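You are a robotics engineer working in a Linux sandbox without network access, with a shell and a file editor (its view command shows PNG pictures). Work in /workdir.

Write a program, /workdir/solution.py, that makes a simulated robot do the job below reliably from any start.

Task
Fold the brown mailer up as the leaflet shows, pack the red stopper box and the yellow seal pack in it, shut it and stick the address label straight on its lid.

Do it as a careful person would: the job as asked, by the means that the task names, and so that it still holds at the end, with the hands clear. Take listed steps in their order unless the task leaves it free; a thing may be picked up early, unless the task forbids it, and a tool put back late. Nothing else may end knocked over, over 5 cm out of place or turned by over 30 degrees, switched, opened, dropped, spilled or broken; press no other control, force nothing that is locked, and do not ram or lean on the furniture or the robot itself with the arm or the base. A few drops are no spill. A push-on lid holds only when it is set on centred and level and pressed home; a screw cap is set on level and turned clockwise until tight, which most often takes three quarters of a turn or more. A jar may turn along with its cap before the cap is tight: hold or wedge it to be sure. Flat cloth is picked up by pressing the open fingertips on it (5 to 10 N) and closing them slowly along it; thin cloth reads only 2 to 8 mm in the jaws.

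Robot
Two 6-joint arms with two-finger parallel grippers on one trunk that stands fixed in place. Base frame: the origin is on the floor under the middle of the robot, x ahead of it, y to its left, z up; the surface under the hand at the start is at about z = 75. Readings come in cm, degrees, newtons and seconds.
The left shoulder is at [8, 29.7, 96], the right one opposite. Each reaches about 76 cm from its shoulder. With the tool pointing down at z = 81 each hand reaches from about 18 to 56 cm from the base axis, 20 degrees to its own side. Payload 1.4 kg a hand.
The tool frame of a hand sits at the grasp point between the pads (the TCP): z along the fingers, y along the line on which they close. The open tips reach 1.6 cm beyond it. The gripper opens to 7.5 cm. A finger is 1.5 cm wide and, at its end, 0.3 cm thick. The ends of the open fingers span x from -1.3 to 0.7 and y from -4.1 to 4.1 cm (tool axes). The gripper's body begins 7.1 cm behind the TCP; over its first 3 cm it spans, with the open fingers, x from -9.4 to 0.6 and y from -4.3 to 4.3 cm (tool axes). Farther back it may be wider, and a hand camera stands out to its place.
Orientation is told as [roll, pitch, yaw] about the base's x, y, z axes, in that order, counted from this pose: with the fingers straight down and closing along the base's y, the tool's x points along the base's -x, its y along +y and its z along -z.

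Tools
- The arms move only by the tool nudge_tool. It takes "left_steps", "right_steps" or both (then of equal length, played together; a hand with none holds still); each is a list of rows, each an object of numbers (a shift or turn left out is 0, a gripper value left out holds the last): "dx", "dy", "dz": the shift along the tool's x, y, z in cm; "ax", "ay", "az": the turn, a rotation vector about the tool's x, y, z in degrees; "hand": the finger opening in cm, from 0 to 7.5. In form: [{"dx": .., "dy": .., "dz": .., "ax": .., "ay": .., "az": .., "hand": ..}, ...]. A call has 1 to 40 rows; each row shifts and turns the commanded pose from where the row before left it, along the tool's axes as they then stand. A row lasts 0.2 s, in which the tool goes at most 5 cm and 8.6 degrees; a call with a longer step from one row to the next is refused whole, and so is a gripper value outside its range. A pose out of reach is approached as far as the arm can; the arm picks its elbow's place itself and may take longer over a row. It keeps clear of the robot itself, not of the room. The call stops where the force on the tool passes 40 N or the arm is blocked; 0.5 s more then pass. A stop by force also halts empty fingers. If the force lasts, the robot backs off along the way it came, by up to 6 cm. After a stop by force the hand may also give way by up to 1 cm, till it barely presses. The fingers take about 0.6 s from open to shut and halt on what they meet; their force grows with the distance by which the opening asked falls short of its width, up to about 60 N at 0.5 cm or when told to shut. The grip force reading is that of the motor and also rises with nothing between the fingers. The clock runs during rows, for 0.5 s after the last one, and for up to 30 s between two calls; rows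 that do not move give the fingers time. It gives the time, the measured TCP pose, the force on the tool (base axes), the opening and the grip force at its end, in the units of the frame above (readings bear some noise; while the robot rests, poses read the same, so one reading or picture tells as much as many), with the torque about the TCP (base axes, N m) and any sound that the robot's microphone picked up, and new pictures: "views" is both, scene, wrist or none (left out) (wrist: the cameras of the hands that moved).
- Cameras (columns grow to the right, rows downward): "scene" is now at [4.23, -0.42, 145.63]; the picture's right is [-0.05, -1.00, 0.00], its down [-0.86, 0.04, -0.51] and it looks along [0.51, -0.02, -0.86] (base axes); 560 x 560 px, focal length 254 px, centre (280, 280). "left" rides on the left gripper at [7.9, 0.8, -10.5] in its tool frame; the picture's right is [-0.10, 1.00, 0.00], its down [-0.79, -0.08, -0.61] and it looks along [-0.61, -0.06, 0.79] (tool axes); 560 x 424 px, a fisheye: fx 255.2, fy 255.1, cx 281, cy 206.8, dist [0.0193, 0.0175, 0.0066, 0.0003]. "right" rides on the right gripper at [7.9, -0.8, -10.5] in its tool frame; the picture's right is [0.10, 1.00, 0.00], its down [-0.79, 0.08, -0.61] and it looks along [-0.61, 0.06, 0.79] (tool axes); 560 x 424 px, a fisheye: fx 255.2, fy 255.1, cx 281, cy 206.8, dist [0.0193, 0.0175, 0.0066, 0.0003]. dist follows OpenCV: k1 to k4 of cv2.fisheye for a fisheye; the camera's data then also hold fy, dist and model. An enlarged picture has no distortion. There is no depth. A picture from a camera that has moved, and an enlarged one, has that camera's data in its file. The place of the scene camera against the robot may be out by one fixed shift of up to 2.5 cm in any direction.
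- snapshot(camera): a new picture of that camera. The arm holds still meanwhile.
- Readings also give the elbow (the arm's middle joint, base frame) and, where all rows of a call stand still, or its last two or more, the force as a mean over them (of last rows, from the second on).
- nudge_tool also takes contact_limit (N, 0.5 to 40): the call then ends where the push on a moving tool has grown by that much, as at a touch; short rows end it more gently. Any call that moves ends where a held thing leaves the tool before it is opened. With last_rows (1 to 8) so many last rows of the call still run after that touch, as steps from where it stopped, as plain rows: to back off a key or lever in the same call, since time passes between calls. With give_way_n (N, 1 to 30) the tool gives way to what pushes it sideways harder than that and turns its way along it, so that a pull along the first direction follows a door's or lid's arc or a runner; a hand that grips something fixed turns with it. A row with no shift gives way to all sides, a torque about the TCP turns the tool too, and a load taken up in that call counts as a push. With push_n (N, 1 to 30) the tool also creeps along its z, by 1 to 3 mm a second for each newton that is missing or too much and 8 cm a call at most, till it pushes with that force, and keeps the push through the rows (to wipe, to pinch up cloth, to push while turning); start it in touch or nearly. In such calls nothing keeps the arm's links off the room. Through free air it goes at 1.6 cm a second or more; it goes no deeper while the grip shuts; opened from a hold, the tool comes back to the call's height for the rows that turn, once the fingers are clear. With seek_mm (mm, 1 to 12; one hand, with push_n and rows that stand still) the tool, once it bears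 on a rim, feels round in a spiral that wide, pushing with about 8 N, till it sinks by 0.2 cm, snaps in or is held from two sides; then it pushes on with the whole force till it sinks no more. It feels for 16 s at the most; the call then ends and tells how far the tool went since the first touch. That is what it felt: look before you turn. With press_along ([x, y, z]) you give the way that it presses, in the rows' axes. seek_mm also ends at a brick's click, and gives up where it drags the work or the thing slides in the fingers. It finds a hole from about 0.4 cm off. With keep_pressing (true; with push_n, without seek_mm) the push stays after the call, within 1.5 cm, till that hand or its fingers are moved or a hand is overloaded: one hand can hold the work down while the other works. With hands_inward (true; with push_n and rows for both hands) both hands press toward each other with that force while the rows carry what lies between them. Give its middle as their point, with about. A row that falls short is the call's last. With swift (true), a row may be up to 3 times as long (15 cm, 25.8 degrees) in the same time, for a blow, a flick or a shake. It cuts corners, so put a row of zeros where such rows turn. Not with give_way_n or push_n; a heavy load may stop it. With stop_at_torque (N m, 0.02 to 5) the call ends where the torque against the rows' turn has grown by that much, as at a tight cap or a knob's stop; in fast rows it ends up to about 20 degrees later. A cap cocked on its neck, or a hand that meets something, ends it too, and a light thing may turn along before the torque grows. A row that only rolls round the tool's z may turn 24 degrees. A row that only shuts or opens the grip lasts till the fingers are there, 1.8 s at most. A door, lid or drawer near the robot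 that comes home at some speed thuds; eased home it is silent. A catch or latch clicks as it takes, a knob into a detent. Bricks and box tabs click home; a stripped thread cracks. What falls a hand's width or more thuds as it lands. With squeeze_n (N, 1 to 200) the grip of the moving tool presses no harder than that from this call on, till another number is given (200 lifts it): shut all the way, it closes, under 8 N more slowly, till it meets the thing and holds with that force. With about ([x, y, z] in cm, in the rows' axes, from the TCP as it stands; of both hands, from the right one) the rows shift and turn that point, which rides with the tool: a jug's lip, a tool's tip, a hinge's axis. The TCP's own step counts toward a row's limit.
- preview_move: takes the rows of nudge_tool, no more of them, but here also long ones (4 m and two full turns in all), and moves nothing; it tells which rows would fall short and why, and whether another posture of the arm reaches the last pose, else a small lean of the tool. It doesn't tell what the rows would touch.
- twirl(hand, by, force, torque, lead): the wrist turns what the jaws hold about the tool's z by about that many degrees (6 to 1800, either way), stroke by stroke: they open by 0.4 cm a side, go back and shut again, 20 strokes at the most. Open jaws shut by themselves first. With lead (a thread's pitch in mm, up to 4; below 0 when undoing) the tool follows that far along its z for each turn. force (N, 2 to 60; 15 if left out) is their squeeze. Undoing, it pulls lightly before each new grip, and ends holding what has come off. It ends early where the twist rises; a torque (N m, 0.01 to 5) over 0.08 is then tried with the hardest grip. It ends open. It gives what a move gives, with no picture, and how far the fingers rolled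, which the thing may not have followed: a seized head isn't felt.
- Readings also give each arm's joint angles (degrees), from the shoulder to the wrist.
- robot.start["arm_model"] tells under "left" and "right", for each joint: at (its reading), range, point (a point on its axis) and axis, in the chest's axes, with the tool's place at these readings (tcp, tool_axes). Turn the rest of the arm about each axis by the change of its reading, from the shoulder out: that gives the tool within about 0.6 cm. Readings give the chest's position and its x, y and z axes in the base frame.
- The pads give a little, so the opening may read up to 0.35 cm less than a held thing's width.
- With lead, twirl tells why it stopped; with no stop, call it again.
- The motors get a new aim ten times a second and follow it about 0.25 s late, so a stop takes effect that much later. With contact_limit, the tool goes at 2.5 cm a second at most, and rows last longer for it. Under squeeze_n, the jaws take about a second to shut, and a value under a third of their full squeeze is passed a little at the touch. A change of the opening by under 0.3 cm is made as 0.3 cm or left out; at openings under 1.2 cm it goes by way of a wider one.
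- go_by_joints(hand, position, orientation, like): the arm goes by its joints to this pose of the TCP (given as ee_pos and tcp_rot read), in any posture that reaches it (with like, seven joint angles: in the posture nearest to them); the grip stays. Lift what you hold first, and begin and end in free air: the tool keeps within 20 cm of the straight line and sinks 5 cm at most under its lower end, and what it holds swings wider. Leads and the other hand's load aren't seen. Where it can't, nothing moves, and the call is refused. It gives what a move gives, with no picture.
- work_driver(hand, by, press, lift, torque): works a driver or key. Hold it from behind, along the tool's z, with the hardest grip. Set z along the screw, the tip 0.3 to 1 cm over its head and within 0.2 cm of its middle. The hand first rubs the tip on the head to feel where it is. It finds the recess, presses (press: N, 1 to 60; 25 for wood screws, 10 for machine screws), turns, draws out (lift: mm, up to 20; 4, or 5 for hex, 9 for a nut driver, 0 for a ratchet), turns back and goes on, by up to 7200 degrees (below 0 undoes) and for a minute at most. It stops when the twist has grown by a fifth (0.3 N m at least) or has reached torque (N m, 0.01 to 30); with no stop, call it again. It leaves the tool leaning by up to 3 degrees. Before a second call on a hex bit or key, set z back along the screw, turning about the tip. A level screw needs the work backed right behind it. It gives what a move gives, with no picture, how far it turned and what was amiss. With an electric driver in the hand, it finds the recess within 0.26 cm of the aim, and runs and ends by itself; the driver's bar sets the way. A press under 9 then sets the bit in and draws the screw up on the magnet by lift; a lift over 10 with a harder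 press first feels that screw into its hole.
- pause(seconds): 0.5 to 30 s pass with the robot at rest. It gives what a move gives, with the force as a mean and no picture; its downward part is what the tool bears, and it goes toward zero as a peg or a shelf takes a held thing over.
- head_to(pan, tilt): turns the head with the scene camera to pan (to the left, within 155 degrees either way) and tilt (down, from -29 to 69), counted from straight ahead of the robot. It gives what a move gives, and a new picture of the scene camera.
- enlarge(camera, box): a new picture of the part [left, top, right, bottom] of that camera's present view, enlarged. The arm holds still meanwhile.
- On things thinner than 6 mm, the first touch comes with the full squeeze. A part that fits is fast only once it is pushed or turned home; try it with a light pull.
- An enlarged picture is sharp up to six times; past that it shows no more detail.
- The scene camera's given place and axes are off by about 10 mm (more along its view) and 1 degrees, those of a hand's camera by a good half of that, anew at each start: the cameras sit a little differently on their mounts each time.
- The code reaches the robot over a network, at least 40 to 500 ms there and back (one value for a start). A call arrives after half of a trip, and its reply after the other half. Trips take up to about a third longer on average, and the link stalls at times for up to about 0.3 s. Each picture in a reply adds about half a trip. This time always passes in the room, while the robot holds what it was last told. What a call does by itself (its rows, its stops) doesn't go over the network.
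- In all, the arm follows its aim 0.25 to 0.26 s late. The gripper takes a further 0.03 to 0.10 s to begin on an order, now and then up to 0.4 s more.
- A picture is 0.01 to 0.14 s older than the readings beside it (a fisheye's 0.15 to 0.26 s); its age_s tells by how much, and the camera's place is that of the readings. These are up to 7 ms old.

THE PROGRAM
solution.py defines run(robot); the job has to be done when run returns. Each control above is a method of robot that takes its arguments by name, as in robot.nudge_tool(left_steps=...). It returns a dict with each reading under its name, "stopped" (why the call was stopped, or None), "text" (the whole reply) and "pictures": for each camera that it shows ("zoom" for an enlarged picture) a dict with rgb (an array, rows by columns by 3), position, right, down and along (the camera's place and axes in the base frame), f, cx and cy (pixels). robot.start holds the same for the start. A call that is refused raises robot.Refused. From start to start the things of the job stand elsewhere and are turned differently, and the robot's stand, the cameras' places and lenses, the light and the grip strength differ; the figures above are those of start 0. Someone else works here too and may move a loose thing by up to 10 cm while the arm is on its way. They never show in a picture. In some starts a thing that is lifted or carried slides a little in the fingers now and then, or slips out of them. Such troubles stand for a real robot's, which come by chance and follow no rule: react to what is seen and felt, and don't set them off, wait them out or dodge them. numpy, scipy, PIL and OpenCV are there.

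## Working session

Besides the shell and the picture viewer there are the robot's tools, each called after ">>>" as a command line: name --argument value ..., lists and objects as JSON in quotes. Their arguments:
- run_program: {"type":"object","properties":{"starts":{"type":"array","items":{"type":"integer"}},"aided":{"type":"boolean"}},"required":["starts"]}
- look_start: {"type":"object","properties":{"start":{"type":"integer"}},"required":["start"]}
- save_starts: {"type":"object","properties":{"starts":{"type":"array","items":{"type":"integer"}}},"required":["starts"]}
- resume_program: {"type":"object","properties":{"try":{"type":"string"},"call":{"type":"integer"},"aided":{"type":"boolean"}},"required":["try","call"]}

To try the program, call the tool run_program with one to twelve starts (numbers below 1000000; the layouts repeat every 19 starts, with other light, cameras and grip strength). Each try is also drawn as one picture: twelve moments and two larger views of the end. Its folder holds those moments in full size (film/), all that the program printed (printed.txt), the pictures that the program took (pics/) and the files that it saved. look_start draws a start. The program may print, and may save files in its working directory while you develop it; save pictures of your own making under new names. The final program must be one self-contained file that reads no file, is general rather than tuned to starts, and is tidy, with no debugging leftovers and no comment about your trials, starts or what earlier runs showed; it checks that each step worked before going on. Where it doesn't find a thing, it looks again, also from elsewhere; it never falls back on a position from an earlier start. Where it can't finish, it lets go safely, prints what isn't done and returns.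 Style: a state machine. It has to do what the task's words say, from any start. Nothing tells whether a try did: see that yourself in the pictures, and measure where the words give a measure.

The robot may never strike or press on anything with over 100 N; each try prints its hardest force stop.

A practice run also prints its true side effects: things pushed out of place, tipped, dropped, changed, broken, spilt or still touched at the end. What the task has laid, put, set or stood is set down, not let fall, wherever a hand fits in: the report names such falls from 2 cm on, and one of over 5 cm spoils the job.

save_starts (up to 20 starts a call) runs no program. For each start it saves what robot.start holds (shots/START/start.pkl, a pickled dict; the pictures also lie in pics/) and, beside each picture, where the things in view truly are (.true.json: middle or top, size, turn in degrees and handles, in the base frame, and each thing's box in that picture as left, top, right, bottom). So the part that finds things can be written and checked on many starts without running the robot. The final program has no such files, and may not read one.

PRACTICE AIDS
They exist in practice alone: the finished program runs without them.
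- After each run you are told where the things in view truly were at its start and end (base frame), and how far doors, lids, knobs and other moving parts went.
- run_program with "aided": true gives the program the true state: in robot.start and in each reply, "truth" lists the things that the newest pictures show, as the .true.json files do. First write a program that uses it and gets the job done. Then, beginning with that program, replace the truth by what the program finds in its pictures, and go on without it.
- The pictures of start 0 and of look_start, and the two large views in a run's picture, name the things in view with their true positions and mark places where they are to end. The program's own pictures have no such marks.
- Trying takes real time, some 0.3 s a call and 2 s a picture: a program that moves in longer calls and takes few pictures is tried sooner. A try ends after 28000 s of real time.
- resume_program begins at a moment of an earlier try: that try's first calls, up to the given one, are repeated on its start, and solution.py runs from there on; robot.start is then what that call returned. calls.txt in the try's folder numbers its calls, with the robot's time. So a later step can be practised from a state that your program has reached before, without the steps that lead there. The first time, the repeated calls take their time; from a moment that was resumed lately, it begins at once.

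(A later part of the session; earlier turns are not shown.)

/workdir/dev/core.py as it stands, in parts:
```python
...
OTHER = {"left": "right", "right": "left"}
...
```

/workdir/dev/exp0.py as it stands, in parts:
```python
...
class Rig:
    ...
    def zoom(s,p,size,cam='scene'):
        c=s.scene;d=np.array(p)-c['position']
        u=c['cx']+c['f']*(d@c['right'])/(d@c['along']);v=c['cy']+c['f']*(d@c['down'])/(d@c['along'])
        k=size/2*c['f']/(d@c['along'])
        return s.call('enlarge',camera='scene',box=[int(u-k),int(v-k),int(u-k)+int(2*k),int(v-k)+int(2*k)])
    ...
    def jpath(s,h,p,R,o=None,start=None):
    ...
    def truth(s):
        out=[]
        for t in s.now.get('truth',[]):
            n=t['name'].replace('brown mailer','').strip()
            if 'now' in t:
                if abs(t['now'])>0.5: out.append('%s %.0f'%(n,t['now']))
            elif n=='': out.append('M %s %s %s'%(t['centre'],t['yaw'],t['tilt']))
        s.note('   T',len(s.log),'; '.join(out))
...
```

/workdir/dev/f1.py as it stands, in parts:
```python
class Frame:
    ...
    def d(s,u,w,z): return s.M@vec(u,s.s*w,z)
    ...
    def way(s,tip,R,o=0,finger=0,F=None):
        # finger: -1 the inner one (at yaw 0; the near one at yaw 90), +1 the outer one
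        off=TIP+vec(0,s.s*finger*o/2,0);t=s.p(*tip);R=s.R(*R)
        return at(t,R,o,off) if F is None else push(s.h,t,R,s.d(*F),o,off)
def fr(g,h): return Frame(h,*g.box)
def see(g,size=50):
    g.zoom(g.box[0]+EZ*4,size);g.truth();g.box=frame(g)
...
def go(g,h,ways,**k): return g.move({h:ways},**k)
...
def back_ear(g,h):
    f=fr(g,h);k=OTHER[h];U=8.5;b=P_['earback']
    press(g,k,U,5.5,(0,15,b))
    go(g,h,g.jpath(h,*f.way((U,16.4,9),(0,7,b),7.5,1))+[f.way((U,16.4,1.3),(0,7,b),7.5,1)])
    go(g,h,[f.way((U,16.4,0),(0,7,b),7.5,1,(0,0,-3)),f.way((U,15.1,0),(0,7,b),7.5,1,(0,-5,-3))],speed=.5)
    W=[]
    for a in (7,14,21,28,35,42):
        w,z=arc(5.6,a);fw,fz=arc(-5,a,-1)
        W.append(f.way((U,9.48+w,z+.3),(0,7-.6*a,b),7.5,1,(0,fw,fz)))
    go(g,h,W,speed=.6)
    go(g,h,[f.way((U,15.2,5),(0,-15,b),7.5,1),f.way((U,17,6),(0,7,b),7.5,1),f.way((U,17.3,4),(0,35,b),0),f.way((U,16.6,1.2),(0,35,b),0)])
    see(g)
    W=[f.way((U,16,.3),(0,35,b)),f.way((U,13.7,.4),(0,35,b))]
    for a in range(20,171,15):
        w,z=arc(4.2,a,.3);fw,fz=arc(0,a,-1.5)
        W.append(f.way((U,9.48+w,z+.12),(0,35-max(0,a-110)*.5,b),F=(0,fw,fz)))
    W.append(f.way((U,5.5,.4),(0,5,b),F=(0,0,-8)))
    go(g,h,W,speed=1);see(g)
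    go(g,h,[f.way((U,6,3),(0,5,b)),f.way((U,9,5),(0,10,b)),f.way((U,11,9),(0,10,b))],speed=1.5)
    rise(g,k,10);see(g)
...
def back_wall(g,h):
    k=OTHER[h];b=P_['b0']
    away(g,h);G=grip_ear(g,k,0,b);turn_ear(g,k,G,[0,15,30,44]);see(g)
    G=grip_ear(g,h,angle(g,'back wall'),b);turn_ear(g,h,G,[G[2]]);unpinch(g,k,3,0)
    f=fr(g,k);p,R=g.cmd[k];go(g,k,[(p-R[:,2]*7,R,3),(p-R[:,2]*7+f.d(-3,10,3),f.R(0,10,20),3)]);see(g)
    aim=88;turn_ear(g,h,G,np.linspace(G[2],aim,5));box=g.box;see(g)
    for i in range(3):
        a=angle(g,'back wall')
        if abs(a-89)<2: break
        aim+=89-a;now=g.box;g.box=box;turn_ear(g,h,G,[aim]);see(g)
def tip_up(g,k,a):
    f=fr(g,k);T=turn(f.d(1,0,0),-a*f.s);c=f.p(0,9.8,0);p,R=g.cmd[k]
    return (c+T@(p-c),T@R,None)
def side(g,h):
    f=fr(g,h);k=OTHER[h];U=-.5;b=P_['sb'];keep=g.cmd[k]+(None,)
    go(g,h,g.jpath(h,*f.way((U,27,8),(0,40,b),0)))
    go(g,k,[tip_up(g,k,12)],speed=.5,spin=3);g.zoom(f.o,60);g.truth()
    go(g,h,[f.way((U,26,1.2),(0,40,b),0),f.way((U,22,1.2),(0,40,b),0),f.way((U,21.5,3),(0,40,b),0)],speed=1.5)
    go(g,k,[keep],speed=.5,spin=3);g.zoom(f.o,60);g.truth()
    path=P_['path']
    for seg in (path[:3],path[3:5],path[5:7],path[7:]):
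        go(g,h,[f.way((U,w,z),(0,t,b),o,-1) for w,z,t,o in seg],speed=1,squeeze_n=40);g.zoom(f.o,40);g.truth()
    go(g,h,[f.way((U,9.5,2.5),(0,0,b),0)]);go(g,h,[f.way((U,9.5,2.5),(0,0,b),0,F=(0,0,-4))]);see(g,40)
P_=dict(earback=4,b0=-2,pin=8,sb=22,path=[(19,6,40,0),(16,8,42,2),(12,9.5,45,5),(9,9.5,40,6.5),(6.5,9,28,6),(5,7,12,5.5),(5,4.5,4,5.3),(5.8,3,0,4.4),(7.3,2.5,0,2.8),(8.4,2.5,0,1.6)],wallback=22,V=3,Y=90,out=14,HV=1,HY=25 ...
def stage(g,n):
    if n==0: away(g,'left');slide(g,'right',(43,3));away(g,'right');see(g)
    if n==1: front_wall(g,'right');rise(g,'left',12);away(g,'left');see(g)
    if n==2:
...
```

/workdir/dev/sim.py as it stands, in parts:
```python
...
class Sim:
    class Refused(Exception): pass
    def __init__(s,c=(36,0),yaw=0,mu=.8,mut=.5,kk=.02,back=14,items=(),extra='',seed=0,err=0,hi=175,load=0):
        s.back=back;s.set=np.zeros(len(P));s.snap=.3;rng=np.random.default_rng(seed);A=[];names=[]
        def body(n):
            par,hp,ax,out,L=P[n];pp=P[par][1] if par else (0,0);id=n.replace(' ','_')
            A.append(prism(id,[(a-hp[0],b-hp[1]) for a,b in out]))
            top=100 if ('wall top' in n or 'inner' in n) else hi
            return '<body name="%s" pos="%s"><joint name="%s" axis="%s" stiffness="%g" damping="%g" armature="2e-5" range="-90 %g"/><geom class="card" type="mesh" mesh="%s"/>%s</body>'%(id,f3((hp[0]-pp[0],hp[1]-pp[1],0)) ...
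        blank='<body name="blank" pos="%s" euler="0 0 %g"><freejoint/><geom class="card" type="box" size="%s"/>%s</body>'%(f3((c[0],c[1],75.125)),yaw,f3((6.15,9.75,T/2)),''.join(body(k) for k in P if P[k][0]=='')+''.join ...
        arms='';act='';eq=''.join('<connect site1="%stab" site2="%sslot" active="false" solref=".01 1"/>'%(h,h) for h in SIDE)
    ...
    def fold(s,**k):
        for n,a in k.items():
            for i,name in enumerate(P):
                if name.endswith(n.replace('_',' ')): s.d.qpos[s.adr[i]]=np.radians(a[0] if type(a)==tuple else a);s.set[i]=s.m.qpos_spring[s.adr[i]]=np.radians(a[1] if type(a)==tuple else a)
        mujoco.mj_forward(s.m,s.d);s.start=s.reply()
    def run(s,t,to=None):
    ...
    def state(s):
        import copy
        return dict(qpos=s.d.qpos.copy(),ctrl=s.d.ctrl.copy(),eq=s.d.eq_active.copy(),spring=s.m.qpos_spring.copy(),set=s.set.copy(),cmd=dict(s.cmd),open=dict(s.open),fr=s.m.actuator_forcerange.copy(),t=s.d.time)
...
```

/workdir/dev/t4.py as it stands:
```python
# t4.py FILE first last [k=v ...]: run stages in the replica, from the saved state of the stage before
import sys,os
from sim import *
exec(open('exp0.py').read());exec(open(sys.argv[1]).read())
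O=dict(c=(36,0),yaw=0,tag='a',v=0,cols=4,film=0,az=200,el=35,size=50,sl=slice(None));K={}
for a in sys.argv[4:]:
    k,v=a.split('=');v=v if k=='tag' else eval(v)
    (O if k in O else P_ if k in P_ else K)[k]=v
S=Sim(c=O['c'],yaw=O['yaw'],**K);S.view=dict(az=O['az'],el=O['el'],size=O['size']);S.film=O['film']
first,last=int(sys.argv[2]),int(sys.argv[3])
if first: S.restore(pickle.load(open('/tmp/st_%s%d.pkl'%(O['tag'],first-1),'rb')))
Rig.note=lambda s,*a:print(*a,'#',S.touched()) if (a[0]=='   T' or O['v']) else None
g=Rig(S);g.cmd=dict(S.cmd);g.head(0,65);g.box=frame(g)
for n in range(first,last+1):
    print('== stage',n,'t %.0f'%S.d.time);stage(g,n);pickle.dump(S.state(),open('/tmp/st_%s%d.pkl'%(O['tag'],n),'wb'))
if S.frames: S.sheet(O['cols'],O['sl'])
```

```bash
cd /workdir/dev; cat > lg.sh <<'E'
#!/bin/bash
# lg.sh RUNPREFIX [from-pattern]
f=$(ls -d /workdir/runs/$1* | head -1)/log.txt
sed -n "/${2:-.}/,\$p" $f | sed 's/left /L/g; s/right /R/g; s/front /f/g; s/back /b/g; s/ wall//g; s/  */ /g; s/\[ /[/g; s/, / /g; s/ room.*//'
E
chmod +x lg.sh; ./lg.sh 019_start9 | grep -v "^[0-9]* L" | awk '/drag/{print;n=0;next}{n++; if(n==3||n==4)print}'; ./lg.sh 019_start28 'stage 4'
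```

```text
-- drag (0 0 0) 7.5 12 (0 4)
5 Rt 11.4 at [36.2 3.28 77.04] err [-0.09 -4.12 2.7 ] [-7.3 2. -0. ] F [0.2 -8.2 10.8] o 7.48
 T 6 M [35.9 0.5 75.1] -85.0 0
-- drag (0 0 0) 7.5 12 (-4 0)
10 Rt 19.8 at [33.28 0.66 76.99] err [6.56 2.76 2.55] [6.5 -13.9 1.4] F [10.5 1.5 11.2] o 7.5
 T 11 M [35.7 0.5 75.1] -85.0 0
-- drag (0 0 14) 7.5 20 (0 -4)
15 Rt 30.7 at [35.81 -1.38 77.1 ] err [0. 0. 0.] [0. 0. 0.] F [-0.6 0.3 0.0] o 7.5
 T 16 M [35.7 0.3 75.1] -85.0 0
-- drag (0 0 0) 0 12 (4 0)
20 Rt 39.3 at [37.22 -1.22 76.91] err [-6.63 -0.35 2.88] [-1.7 13.7 2.3] F [-13.0 -1.3 14.7] o 0.0
 T 21 M [35.9 0.3 75.1] -85.0 0
-- drag (0 0 25) 7.5 12 (-4 0)
25 Rt 48.4 at [34.34 -1.1 76.77] err [0. 0. 0.] [0. 0. 0.] F [4.3 0.0 13.6] o 7.48
 T 26 M [35.9 0.3 75.1] -85.0 0
-- drag (0 0 -10) 7.5 12 (0 4)
30 Rt 57.5 at [32.94 -1.79 76.83] err [-2.14 -7.57 3.55] [-9.9 9.3 0.5] F [11.6 -14.3 31.8] o 7.36
 T 31 M [35.6 0.1 75.1] -85.0 0
-- drag (0 25 10) 0 12 (0 -4)
35 Rt 70.1 at [28.31 -8.33 76.38] err [1.42 5.09 3.26] [15.3 0.4 -2.2] F [5.1 12.2 19.0] o 0.0
 T 36 M [34.1 -2.6 75.1] -83.0 0; fwall 1
-- drag (0 0 0) 7.5 4 (4 0)
40 Rt 79.0 at [28.63 -7.99 77.47] err [-5.56 -0.88 1.3 ] [-1.1 13.6 -0.3] F [0.0 4.9 16.6] o 7.5
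 T 41 M [33.9 -2.6 75.2] -82.0 0
== stage 4
28 Rt 63.0 at [30.29 -26.87 93.01] err [0.29 0.13 0.01] [0.1 0.2 0.1] F [2.6 0.6 1.2] o 0.0
29 Lt 64.8 at [45.42 10.12 79.6 ] err [0.04 -0.23 0.48] [0. -0.1 -0.1] F [-2.8 0.4 0.5] o 4.0
30 Lt 65.8 at [45.24 10.05 79.2 ] err [-0.14 -0.3 0.08] [-0.2 0.1 0.1] F [-0.3 -0.5 -0.4] o 0.2
31 Lt 69.4 at [41.27 9.42 81.17] err [1.86 -1.36 2.3 ] [-3.8 -4.1 1.4] F [-2.3 0.0 10.2] o 0.2
 T 32 M [35.0 0.9 75.1] -90.0 0; Lbear 93; bwall 43; Lfear 1; Rbear 94
33 Rt 72.4 at [41.51 -8.39 81.33] err [0.03 0.19 0.42] [0. -0.4 0.1] F [0.5 0.2 0.7] o 4.0
34 Rt 73.4 at [41.46 -8.65 81.32] err [-0.02 -0.07 0.41] [-0.5 -0.3 0.5] F [-0.7 -1.2 1.8] o 0.2
35 Rt 74.4 at [41.52 -8.72 81.24] err [-0.32 0.14 1.49] [0.7 0.6 0.2] F [-1.2 -0.5 5.1] o 0.2
36 Lt 76.0 at [41.27 9.53 81.24] err [-0.01 0.1 0.08] [-0.1 0.2 0.2] F [0.4 0.7 -0.4] o 3.0
37 Lt 78.0 at [33.71 19.1 89.35] err [0.04 -0. -0.07] [0.1 0.3 0.1] F [-0.1 0.1 -2.0] o 3.0
 T 38 M [35.0 0.9 75.2] -90.0 0; Rbear 90; bwall 43; Lbear 93
39 Rt 81.4 at [37.19 -8.83 79.42] err [2.22 1.17 1.66] [2.7 -4.5 -0.8] F [2.3 1.1 3.7] o 0.2
 T 40 M [34.9 0.9 75.2] -90.0 0; Rbear 90; bwall 87
== stage 5
41 Lt 83.7 at [33.82 28.86 84.4 ] err [0.02 0.01 0.26] [0.2 0. -0.1] F [-0.3 -1.1 1.3] o 0.0
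42 Rt 85.2 at [37.02 -9.74 79.16] err [2.05 0.81 1.69] [1.1 -5.1 -1. ] F [-1.0 0.9 6.0] o 0.2
 T 43 M [34.8 0.7 76.9] -90.0 10; Rbear 89; Router 10; bwall 88; Rfear 9
44 Lt 87.9 at [33.78 23.75 78.93] err [-0.02 0.4 -0.21] [0.4 -0.1 0. ] F [0.6 0.9 -1.1] o 0.0
45 Rt 89.6 at [36.81 -8.96 79.4 ] err [1.84 1.04 1.64] [3. -4.5 -1.1] F [0.5 -2.7 4.7] o 0.2
 T 46 M [34.6 0.8 75.2] -90.0 0; Rbear 90; Linner 9; Lwall top 10; Router 1; Louter 14; bwall 87; Rfear 1
47 Lt 92.4 at [34.2 16.05 83.84] err [0.4 0.33 0.06] [0.7 -0.7 0.3] F [-0.3 2.5 0.5] o 4.98
 T 48 M [34.6 0.7 75.1] -90.0 0; Rbear 90; Lwall top 8; Linner 4; Louter 72; Lbear 93; bwall 87
49 Lt 94.3 at [33.84 12.37 83.64] err [0.04 1.62 -0.26] [2.9 0.3 1.6] F [-2.8 7.7 5.1] o 5.96
 T 50 M [34.6 0.6 75.1] -90.0 0; Rbear 90; Lwall top 53; Louter 91; Linner 6; Lbear 117; bwall 87; Lfear 1
51 Lt 96.3 at [34.11 9.31 83.97] err [0.31 0.66 3.17] [0.3 -1.5 -0.4] F [-6.0 8.6 24.4] o 5.4
 T 52 M [34.6 0.6 75.1] -90.0 0; Lwall top 84; Rbear 90; Linner 8; Louter 93; Lbear 136; bwall 85
53 Lt 98.0 at [34.29 8.49 83.6 ] err [0.49 -1.61 4.62] [-3.4 -2.2 -1.6] F [-11.3 6.5 33.3] o 1.98
 T 54 M [34.6 0.5 75.1] -90.0 0; Rbear 90; Lwall top 86; Linner 5; Louter 93; Lbear 136; bwall 85
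55 Lt 99.2 at [34.78 9. 83.72] err [0.98 -1.4 4.74] [-2.8 -3.7 -1.3] F [-9.1 4.2 34.1] o 0.0
56 Lt 100.0 at [34.74 9.04 83.62] err [1.95 -2. 5.46] [-3.8 -5.6 -1.2] F [-10.0 5.4 35.6] o 0.0
 T 57 M [34.6 0.5 75.1] -90.0 0; Rbear 90; Lwall top 92; Linner -3; Louter 93; Lbear 138; bwall 85
== stage 6
58 Rt 102.3 at [36.81 -9.18 87.19] err [-0.16 -0.1 -0.32] [-0.4 0.3 -0. ] F [-0.1 0.0 -1.1] o 3.0
59 Rt 105.8 at [33.63 -27.42 84.27] err [0.13 0.03 0.13] [-0.3 -0.2 -0.3] F [0.7 0.2 1.1] o 0.0
60 Lt 107.0 at [34.83 8.72 84.71] err [0. 0. 0.] [0. 0. 0.] F [-0.9 0.2 6.5] o 0.02
 T 61 M [34.6 0.5 75.1] -90.0 0; Lwall top 78; Linner 3; Louter 88; Lbear 112; bwall 53; Lfear 1; lid -2
62 Rt 109.8 at [33.61 -22.11 79.22] err [0.11 -0.16 0.08] [-0.1 -0.1 -0.3] F [0.7 -0.5 -0.6] o 0.0
63 Lt 113.4 at [35.55 5.31 81.17] err [2.76 -5.73 3.01] [-13.4 -5.7 -1.9] F [-3.4 -5.6 13.3] o 0.0
 T 64 M [34.6 0.6 75.1] -91.0 0; Lwall top 116; Linner 2; Louter 114; Lbear 154; bwall 38; Lfear 1; Rfear 1
65 Rt 116.1 at [33.73 -14.29 84.08] err [0.23 0.03 0.3 ] [-0.3 -0.3 -0.2] F [0.4 -0.1 -0.9] o 5.0
 T 66 M [34.6 0.6 75.1] -91.0 0; Lwall top 116; Linner 2; Louter 114; Lbear 154; bwall 38; Rbear 90; Rfear 1
67 Rt 118.1 at [33.69 -9.44 83.91] err [0.19 -0.09 0.01] [-0. 0. -0.5] F [-0.7 -0.5 0.0] o 6.0
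 T 68 M [34.6 0.6 75.1] -91.0 0; Lwall top 116; Linner 2; Louter 114; Lbear 154; Rbear 90; bwall 38; Rfear 1; Lfear 1
69 Rt 120.0 at [33.71 -7.42 80.91] err [0.21 -0.17 0.11] [0.1 0. -0.2] F [-0.8 -0.1 0.8] o 5.2
 T 70 M [34.6 0.6 75.1] -91.0 0; Lwall top 116; Linner 2; Louter 114; Lbear 154; Rbear 90; bwall 38; Rfear 1; Lfear 1
71 Rt 121.8 at [33.58 -8.55 78.84] err [0.08 0.15 -0.14] [-0.2 -0. -0.1] F [2.3 2.8 -1.5] o 1.56
 T 72 M [34.6 0.6 75.1] -91.0 0; Lwall top 116; Linner 2; Louter 114; Lbear 154; Rbear 90; Rfear 1; bwall 38
73 Rt 123.2 at [33.68 -9.02 78.87] err [0.18 -0.02 -0.11] [-0.4 0.1 -0.2] F [-0.2 0.7 0.2] o 0.0
74 Rt 124.0 at [32.96 -9.51 78.45] err [0.44 0.15 0.31] [0.1 -0.6 -0.3] F [-0.6 0.0 0.4] o 0.0
 T 75 M [34.6 0.6 75.1] -91.0 0; Lwall top 116; Linner 2; Louter 114; Lbear 154; Rfear 1; Rbear 90; bwall 38
76 Rt 126.2 at [32.91 -9.65 86.27] err [-0.05 -0.14 -0.18] [-0.5 0.3 -0.2] F [0.2 -0.5 -0.5] o 3.0
77 Lt 128.8 at [35.48 5.76 87.59] err [-0.08 0.42 -1.55] [1.9 1.1 0.4] F [-0.6 -0.9 -0.8] o 3.0
 T 78 M [35.0 1.8 75.2] -91.0 0; Linner 2; Lwall top 73; Louter 77; Lbear 94; Rbear 90; Rfear 1; bwall 34
```

```bash
cd /workdir/dev
sed -i "s/mu=.8,mut=.5/mu=.75,mut=.75/; s/top=100 if/top=115 if/" sim.py
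python - <<'E'
s=open('/workdir/dev/f1.py').read()
a=s.index('def side(');b=s.index('P_=dict')
s=s[:a]+'''def side(g,h):
    f=fr(g,h);k=OTHER[h];U=-.5;b=P_['sb'];keep=g.cmd[k]+(None,)
    f.o=f.o+f.d(0,P_['ew'],P_['ez'])
    go(g,h,g.jpath(h,*f.way((U,27,8),(0,40,b),0)))
    go(g,k,[tip_up(g,k,12)],speed=.5,spin=3)
    go(g,h,[f.way((U,26,2.5),(0,40,b),0),f.way((U,22.4,3),(0,40,b),0)],speed=1.5)
    go(g,k,[keep],speed=.5,spin=3);g.zoom(f.o,60);g.truth()
    W=[f.way((U,w,z),(0,t,b),o,-1,(0,-fw,fz)) for w,z,t,o,fw,fz in ((19.7,7.4,42,2,.7,.7),(15.8,10.5,45,5,1.3,0),(12,11.3,45,6.7,1.5,-.5),(8.7,11,45,6.7,1.7,-1))]
    go(g,h,W,speed=1);g.zoom(f.o,40);g.truth()
    N=P_['N']
    for seg in (((5.2,45,6.7),),((5,27,6.1),),((4.4,8,5.2),),((3.2,0,3.8),(2.8,0,2.4),(2.6,0,1.4))):
        go(g,h,[f.way((U,10,z),(0,t,b),o,1,(0,-N,-2)) for z,t,o in seg],speed=.8,squeeze_n=40);g.zoom(f.o,40);g.truth()
    go(g,h,[f.way((U,9.5,2.6),(0,0,b),0,F=(0,-1,-3))]);go(g,h,[f.way((U,9.5,2.6),(0,0,b),0,F=(0,0,-8))]);see(g,40)
'''+s[b:]
import re
s=re.sub(r"path=\[.*?\]","N=4,ew=0,ez=0,aim=88",s,count=1)
s=s.replace("aim=88;turn_ear","aim=P_['aim'];turn_ear").replace("abs(a-89)<2","abs(a-P_['aim'])<1.5").replace("aim+=89-a","aim+=P_['aim']-a")
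s=s.replace("f.way((U,5.5,.4),(0,5,b),F=(0,0,-8))","f.way((U,5.5,.8),(0,5,b),F=(0,0,-3))")
open('/workdir/dev/f1.py','w').write(s)
import sys,pickle
from sim import *
S=Sim(c=(36,0));S.fold(front_wall=88,front_ear=86,back_ear=87);S.run(.5);pickle.dump(S.state(),open('/tmp/st_b3.pkl','wb'))
E
cat > sh.sh <<'E'
sed 's/left /L/g; s/right /R/g; s/front /f/g; s/back /b/g; s/ wall//g; s/finger[ab]/F/g; s/left_/L/g; s/right_/R/g; s/_wall//g; s/Lwall top/Ltop/; s/Rwall top/Rtop/; s/, / /g; s/  */ /g' | cut -c1-${1:-230}
E
chmod +x sh.sh; python t4.py f1.py 4 4 tag=b aim=86 | ./sh.sh; for e in "ew=0" "ew=.7" "ew=-.7" "ez=.6" "ez=-.6"; do echo $e; python t4.py f1.py 5 5 tag=b $e | sed 's/M \[.*\] //; s/#.*CLICK/CLICK/; s/#.*//' | ./sh.sh 110 | tail -6; done
```

```text
== stage 4 t 1
 T 6 M [35.9 -0.0 75.4] -90 2; fwall 88; bwall 39; lid -2; Lfear 86; Lbear 90; Rfear 86; Rbear 87 # LF|Lback_ear 14 LF|Lback_ear 17 front|Lcam 12
 T 12 M [35.9 -0.2 75.1] -89 0; fwall 88; bwall 42; lid -2; Lfear 86; Lbear 87; Rfear 86; Rbear 91 # front|Lcam 13 LF|Lback_ear 14 LF|Lback_ear 18 RF|Rback_ear 27 RF|Rback_ear 24
 T 14 M [35.8 -0.2 75.2] -90 1; fwall 88; bwall 88; Lfear 86; Lbear 87; Louter -1; Rfear 86; Rbear 90; Router 1 # RF|Rback_ear 21 RF|Rback_ear 19
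 T 16 M [35.7 -0.3 75.2] -90 0; fwall 88; bwall 86; Lfear 86; Lbear 87; Louter -1; Rfear 86; Rbear 90 # RF|Rback_ear 22 RF|Rback_ear 21
ew=0
 T 8 -90 0; fwall 88; bwall 86; Lfear 87; Lbear 87; Louter 70; Ltop 36; Linner 30; Rfear 86; Rbear 90 
 T 10 -91 0; fwall 88; bwall 86; Lfear 90; Lbear 90; Louter 91; Ltop 30; Linner 25; Rfear 86; Rbear 90 
 T 12 -91 0; fwall 88; bwall 86; Lfear 90; Lbear 90; Louter 91; Ltop 45; Linner 39; Rfear 86; Rbear 90 
 T 14 -91 0; fwall 88; bwall 86; Lfear 90; Lbear 90; Louter 91; Ltop 61; Linner 51; Rfear 86; Rbear 91 
 T 16 -90 0; fwall 88; bwall 87; Lfear 89; Lbear 89; Louter 90; Ltop 89; Linner 82; Rfear 86; Rbear 91 
 T 19 -90 0; fwall 88; bwall 87; Lfear 89; Lbear 89; Louter 89; Ltop 93; Linner 87; Rfear 86; Rbear 91 CLICK|L
ew=.7
 T 8 -91 0; fwall 88; bwall 86; Lfear 86; Lbear 87; Louter 64; Ltop 37; Linner 32; Rfear 86; Rbear 89 
 T 10 -91 0; fwall 88; bwall 86; Lfear 89; Lbear 89; Louter 90; Ltop 30; Linner 25; Rfear 86; Rbear 89 
 T 12 -91 0; fwall 88; bwall 86; Lfear 90; Lbear 90; Louter 91; Ltop 45; Linner 37; Rfear 86; Rbear 90 
 T 14 -91 0; fwall 88; bwall 86; Lfear 90; Lbear 90; Louter 91; Ltop 61; Linner 50; Rfear 86; Rbear 90 
 T 16 -91 0; fwall 88; bwall 86; Lfear 89; Lbear 89; Louter 89; Ltop 89; Linner 83; Rfear 86; Rbear 90 
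 T 19 -91 0; fwall 88; bwall 86; Lfear 89; Lbear 89; Louter 89; Ltop 92; Linner 88; Rfear 86; Rbear 90 CLICK|L
ew=-.7
 T 8 -90 0; fwall 88; bwall 86; Lfear 87; Lbear 87; Louter 76; Ltop 33; Linner 27; Rfear 86; Rbear 90 
 T 10 -91 0; fwall 88; bwall 86; Lfear 90; Lbear 90; Louter 91; Ltop 32; Linner 26; Rfear 86; Rbear 90 
 T 12 -91 0; fwall 88; bwall 86; Lfear 90; Lbear 90; Louter 91; Ltop 47; Linner 39; Rfear 86; Rbear 91 
 T 14 -90 0; fwall 88; bwall 86; Lfear 90; Lbear 90; Louter 91; Ltop 61; Linner 51; Rfear 86; Rbear 91 
 T 16 -90 0; fwall 88; bwall 87; Lfear 90; Lbear 90; Louter 91; Ltop 89; Linner 82; Rfear 86; Rbear 92 
 T 19 -90 0; fwall 88; bwall 87; Lfear 89; Lbear 89; Louter 90; Ltop 93; Linner 87; Rfear 86; Rbear 92 CLICK|L
ez=.6
 T 8 -90 0; fwall 88; bwall 86; Lfear 87; Lbear 87; Louter 69; Ltop 34; Linner 29; Rfear 86; Rbear 90 
 T 10 -91 0; fwall 88; bwall 86; Lfear 90; Lbear 90; Louter 91; Ltop 28; Linner 23; Rfear 86; Rbear 90 
 T 12 -91 0; fwall 88; bwall 86; Lfear 90; Lbear 90; Louter 91; Ltop 42; Linner 36; Rfear 86; Rbear 90 
 T 14 -91 0; fwall 88; bwall 86; Lfear 90; Lbear 90; Louter 91; Ltop 58; Linner 48; Rfear 86; Rbear 90 
 T 16 -90 0; fwall 88; bwall 87; Lfear 90; Lbear 90; Louter 91; Ltop 87; Linner 82; Rfear 86; Rbear 91 
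 T 19 -90 0; fwall 88; bwall 87; Lfear 89; Lbear 89; Louter 89; Ltop 91; Linner 89; Rfear 86; Rbear 91 CLICK|L
ez=-.6
 T 8 -91 0; fwall 88; bwall 86; Lfear 88; Lbear 87; Louter 76; Ltop 33; Linner 26; Rfear 86; Rbear 89 
 T 10 -91 0; fwall 88; bwall 86; Lfear 90; Lbear 90; Louter 91; Ltop 34; Linner 27; Rfear 86; Rbear 90 
 T 12 -91 0; fwall 88; bwall 86; Lfear 90; Lbear 90; Louter 91; Ltop 49; Linner 42; Rfear 86; Rbear 90 
 T 14 -91 0; fwall 88; bwall 86; Lfear 90; Lbear 90; Louter 91; Ltop 64; Linner 54; Rfear 86; Rbear 91 
 T 16 -90 0; fwall 88; bwall 87; Lfear 89; Lbear 89; Louter 89; Ltop 90; Linner 83; Rfear 86; Rbear 91 
 T 19 -90 0; fwall 88; bwall 87; Lfear 89; Lbear 89; Louter 89; Ltop 93; Linner 87; Rfear 86; Rbear 91 CLICK|L
```

```bash
cd /workdir/dev; ls -la; wc -l core.py exp0.py fp.py f1.py sim.py t4.py dry.py guard.py
```

```text
total 1820
drwxr-xr-x 2 agent agent    4096 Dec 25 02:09 .
drwxr-xr-x 7 agent agent    4096 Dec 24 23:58 ..
-rw-r--r-- 1 agent agent 1739762 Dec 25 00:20 blank.png
-rw-r--r-- 1 agent agent    3377 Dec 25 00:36 core.py
-rw-r--r-- 1 agent agent    2595 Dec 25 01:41 dry.py
-rw-r--r-- 1 agent agent     467 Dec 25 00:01 e1.py
-rw-r--r-- 1 agent agent    2052 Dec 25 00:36 e2.py
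-rw-r--r-- 1 agent agent    3151 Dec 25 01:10 e3.py
-rw-r--r-- 1 agent agent    1939 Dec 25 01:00 e4.py
-rw-r--r-- 1 agent agent    3946 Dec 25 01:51 exp0.py
-rw-r--r-- 1 agent agent    9052 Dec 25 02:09 f1.py
-rw-r--r-- 1 agent agent    3067 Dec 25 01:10 fitg.py
-rw-r--r-- 1 agent agent    1194 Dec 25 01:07 fitg2.py
-rw-r--r-- 1 agent agent    1135 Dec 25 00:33 fitk.py
-rw-r--r-- 1 agent agent      84 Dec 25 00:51 fp.py
-rw-r--r-- 1 agent agent    2535 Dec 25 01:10 guard.py
-rwxr-xr-x 1 agent agent     236 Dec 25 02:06 lg.sh
-rw-r--r-- 1 agent agent     908 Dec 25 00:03 mont.py
-rw-r--r-- 1 agent agent     618 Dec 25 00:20 rect.py
-rwxr-xr-x 1 agent agent     207 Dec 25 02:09 sh.sh
-rw-r--r-- 1 agent agent   13273 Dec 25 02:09 sim.py
-rw-r--r-- 1 agent agent     310 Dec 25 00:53 t3.py
-rw-r--r-- 1 agent agent     964 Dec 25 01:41 t4.py
-rw-r--r-- 1 agent agent     489 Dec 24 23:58 t_kin.py
-rw-r--r-- 1 agent agent    1376 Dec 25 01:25 top.py
  102 core.py
   76 exp0.py
    1 fp.py
  168 f1.py
  156 sim.py
   16 t4.py
   39 dry.py
   37 guard.py
  595 total
```

```bash
cd /workdir/dev; cat core.py exp0.py fp.py
```

```text
import numpy as np
import cv2
from scipy.spatial.transform import Rotation
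from scipy.optimize import least_squares
from scipy import ndimage

SIDE = {"left": 1, "right": -1}
OTHER = {"left": "right", "right": "left"}
DOWN = np.diag([-1.0, 1.0, -1.0])
EX, EY, EZ = np.eye(3)


def vec(*a):
    return np.array(a, float)


def unit(v):
    return np.asarray(v, float) / np.linalg.norm(v)


def turn(axis, degrees):
    return Rotation.from_rotvec(np.asarray(axis, float) * np.radians(degrees)).as_matrix()


def rotvec(R):
    return Rotation.from_matrix(R).as_rotvec(degrees=True)


def from_rotvec(v):
    return Rotation.from_rotvec(v, degrees=True).as_matrix()


def from_rpy(rpy):
    return Rotation.from_euler("xyz", rpy, degrees=True).as_matrix() @ DOWN


def to_rpy(R):
    return Rotation.from_matrix(R @ DOWN).as_euler("xyz", degrees=True)


def wrap(a):
    return (a + 180.0) % 360.0 - 180.0


def axes(z, x):
    """Tool axes with the fingers along z and the tool's x as near to x as can be."""
    z = unit(z)
    x = unit(np.asarray(x, float) - z * np.dot(x, z))
    return np.column_stack([x, np.cross(z, x), z])


JOINT_LOW = vec(-148, -88, 2, -88, 2, -118)
JOINT_HIGH = vec(173, 118, 175, 88, 178, 118)


def joints_for(hand, p, R):
    """Joint angles that put the TCP at p with axes R, and the least room (degrees) to a limit."""
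    s = SIDE[hand]
    w = p - 16.63 * R[:, 2] - 4.4 * R[:, 0] - vec(6, 30 * s, 96)
    az = np.arctan2(w[1], w[0])
    radial, lateral = vec(np.cos(az), np.sin(az), 0), vec(-np.sin(az), np.cos(az), 0)
    z = R[:, 2]
    q6 = np.arccos(np.clip(-s * z @ lateral, -1, 1))
    pitch = np.arctan2(z @ radial, z[2]) % (2 * np.pi)
    x0 = radial * np.cos(pitch) - EZ * np.sin(pitch)
    q7 = s * np.arctan2(-np.cross(x0, R[:, 0]) @ z, x0 @ R[:, 0])
    r, h = w @ radial - 2 - 7.4 * np.sin(pitch), w[2] - 7.4 * np.cos(pitch)
    upper, fore, bend = 26.4, np.hypot(24.5, 6), np.arctan2(6, 24.5)
    d = np.hypot(r, h)
    c = (d * d - upper ** 2 - fore ** 2) / (2 * upper * fore)
    elbow = np.arccos(np.clip(c, -1, 1))
    q2 = np.arctan2(r, h) - np.arctan2(fore * np.sin(elbow), upper + fore * np.cos(elbow))
    q4 = elbow + bend
    q = np.degrees([-s * az, q2, q4, pitch - q2 - q4, q6, q7])
    room = min((q - JOINT_LOW).min(), (JOINT_HIGH - q).min(), (upper + fore - d) * 10)
    return q, room


def chain(hand, q):
    """Points on and axes of the six joints, and the TCP's place and axes."""
    s = SIDE[hand]
    steps = (vec(6, 30 * s, 96), vec(2, 0, 0), vec(0, 0, 26.4), vec(-6, 0, 24.5), vec(0, 0, 7.4), vec(0, 0, 0))
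    hinges = (-s * EZ, EY, EY, EY, -s * EX, EY)
    p, R, points, dirs = np.zeros(3), np.eye(3), [], []
    for step, hinge, angle in zip(steps, hinges, q):
        p = p + R @ step
        points.append(p)
        dirs.append(R @ hinge)
        R = R @ turn(hinge, angle)
    return np.array(points), np.array(dirs), p + R @ vec(4.4, -16.63 * s, 0), R @ axes(-s * EY, EX)


STIFFNESS = vec(80, 80, 80, 10, 10, 10)


def pushing(hand, p, R, force, point):
    """The pose to ask for, so that the soft arm stands at (p, R) and pushes with force at point."""
    q, _ = joints_for(hand, p, R)
    points, dirs, p0, R0 = chain(hand, q)
    torque = np.cross(dirs, (point - points) / 100) @ force
    _, _, p1, R1 = chain(hand, q + np.degrees(torque / STIFFNESS))
    return p + p1 - p0, R1 @ R0.T @ R
import pickle,time
class Rig:
    def __init__(s,robot):
        s.robot=robot;s.now=robot.start;s.log=[]
        s.cmd={h:s.pose(h) for h in SIDE}
    def pose(s,h): return np.array(s.now[h+'_ee_pos']),from_rpy(s.now[h+'_tcp_rot'])
    def call(s,name,**k):
        t=time.time()
        r=getattr(s.robot,name)(**k);s.now={**{a:b for a,b in s.now.items() if a.startswith(('left_','right_'))},**r}
        s.log.append((name,k,s.now,time.time()-t))
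        return s.now
    def note(s,*a): print(*a,file=open('log.txt','a'))
    def save(s): pickle.dump(s.log,open('log.pkl','wb'))
    def move(s,goals,speed=3.0,spin=7.0,**opt):
        # goals: hand -> list of (p,R,opening)
        m=max(len(g) for g in goals.values());rows={h:[] for h in goals}
        for k in range(m):
            n=1
            for h,g in goals.items():
                if k<len(g):
                    p,R=s.cmd[h];n=max(n,np.linalg.norm(g[k][0]-p)/speed,np.linalg.norm(rotvec(R.T@g[k][1]))/spin)
            n=int(np.ceil(n))
            for h,g in goals.items():
                p,R=s.cmd[h];p1,R1,o=g[k] if k<len(g) else (p,R,None)
                rv=rotvec(R.T@R1)/n
                for i in range(n):
                    d=R.T@(p1-p)/n
                    row=dict(zip(('dx','dy','dz','ax','ay','az'),map(float,np.r_[d,rv])))
                    if o is not None: row['hand']=float(o)
                    rows[h].append(row);R=R@from_rotvec(rv)
                s.cmd[h]=(np.array(p1,float),R1)
        N=len(next(iter(rows.values())))
        for i in range(0,N,40):
            r=s.call('nudge_tool',**{h+'_steps':v[i:i+40] for h,v in rows.items()},**opt)
            short=[v for k,v in r.items() if 'out of reach' in k]
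            if r['stopped'] or short:
                print('STOPPED',len(s.log),r['stopped'],short)
                for h in goals: s.cmd[h]=s.pose(h)
                break
        for h in goals:
            p,R=s.pose(h)
            s.note(len(s.log),h,'t',r['time'],'at',np.round(p,2),'err',np.round(p-s.cmd[h][0],2),np.round(rotvec(R@s.cmd[h][1].T),1),'F',r[h+'_ft_force'],'o',r[h+'_opening'],'room',round(joints_for(h,p,R)[1]))
        return r
    def zoom(s,p,size,cam='scene'):
        c=s.scene;d=np.array(p)-c['position']
        u=c['cx']+c['f']*(d@c['right'])/(d@c['along']);v=c['cy']+c['f']*(d@c['down'])/(d@c['along'])
        k=size/2*c['f']/(d@c['along'])
        return s.call('enlarge',camera='scene',box=[int(u-k),int(v-k),int(u-k)+int(2*k),int(v-k)+int(2*k)])
    def head(s,pan,tilt): s.scene=s.call('head_to',pan=pan,tilt=tilt)['pictures']['scene']
    def jpath(s,h,p,R,o=None,start=None):
        p0,R0=start or s.cmd[h]
        q0,_=joints_for(h,p0,R0);q1,room=joints_for(h,p,R)
        if room<1: s.note('NOT REACHABLE',h,p,np.round(q1))
        n=max(1,int(np.abs(q1-q0).max()/5))
        while True:
            out=[chain(h,q0+(q1-q0)*k/n)[2:] for k in range(n+1)]
            if all(np.linalg.norm(a[0]-b[0])<2.9 and np.linalg.norm(rotvec(a[1].T@b[1]))<6.9 for a,b in zip(out,out[1:])): break
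            n+=1
        return [(a,b,o) for a,b in out[1:-1]]+[(np.array(p,float),R,o)]
    def truth(s):
        out=[]
        for t in s.now.get('truth',[]):
            n=t['name'].replace('brown mailer','').strip()
            if 'now' in t:
                if abs(t['now'])>0.5: out.append('%s %.0f'%(n,t['now']))
            elif n=='': out.append('M %s %s %s'%(t['centre'],t['yaw'],t['tilt']))
        s.note('   T',len(s.log),'; '.join(out))
TIP=vec(0,0,1.6)
def at(tip,R,o=None,off=TIP): return (np.array(tip,float)-R@off,R,o)
def push(h,tip,R,F,o=None,off=TIP):
    p,R=pushing(h,np.array(tip,float)-R@off,R,np.array(F,float),np.array(tip,float));return p,R,o
def frame(g):
    th={t['name'].replace('brown mailer','').strip():t for t in g.now['truth']}
    m=th[''];a=m['yaw']+90
    return vec(*m['centre'][:2],75.0),turn(EZ,a)
def best(h,p,Rs): return max(Rs,key=lambda R:joints_for(h,p-R@TIP,R)[1])
FP={220.8: 0, 280.3: 1, 209.7: 2, 210.2: 3, 252.5: 4, 210.1: 5, 275.5: 6, 212.2: 7}
```

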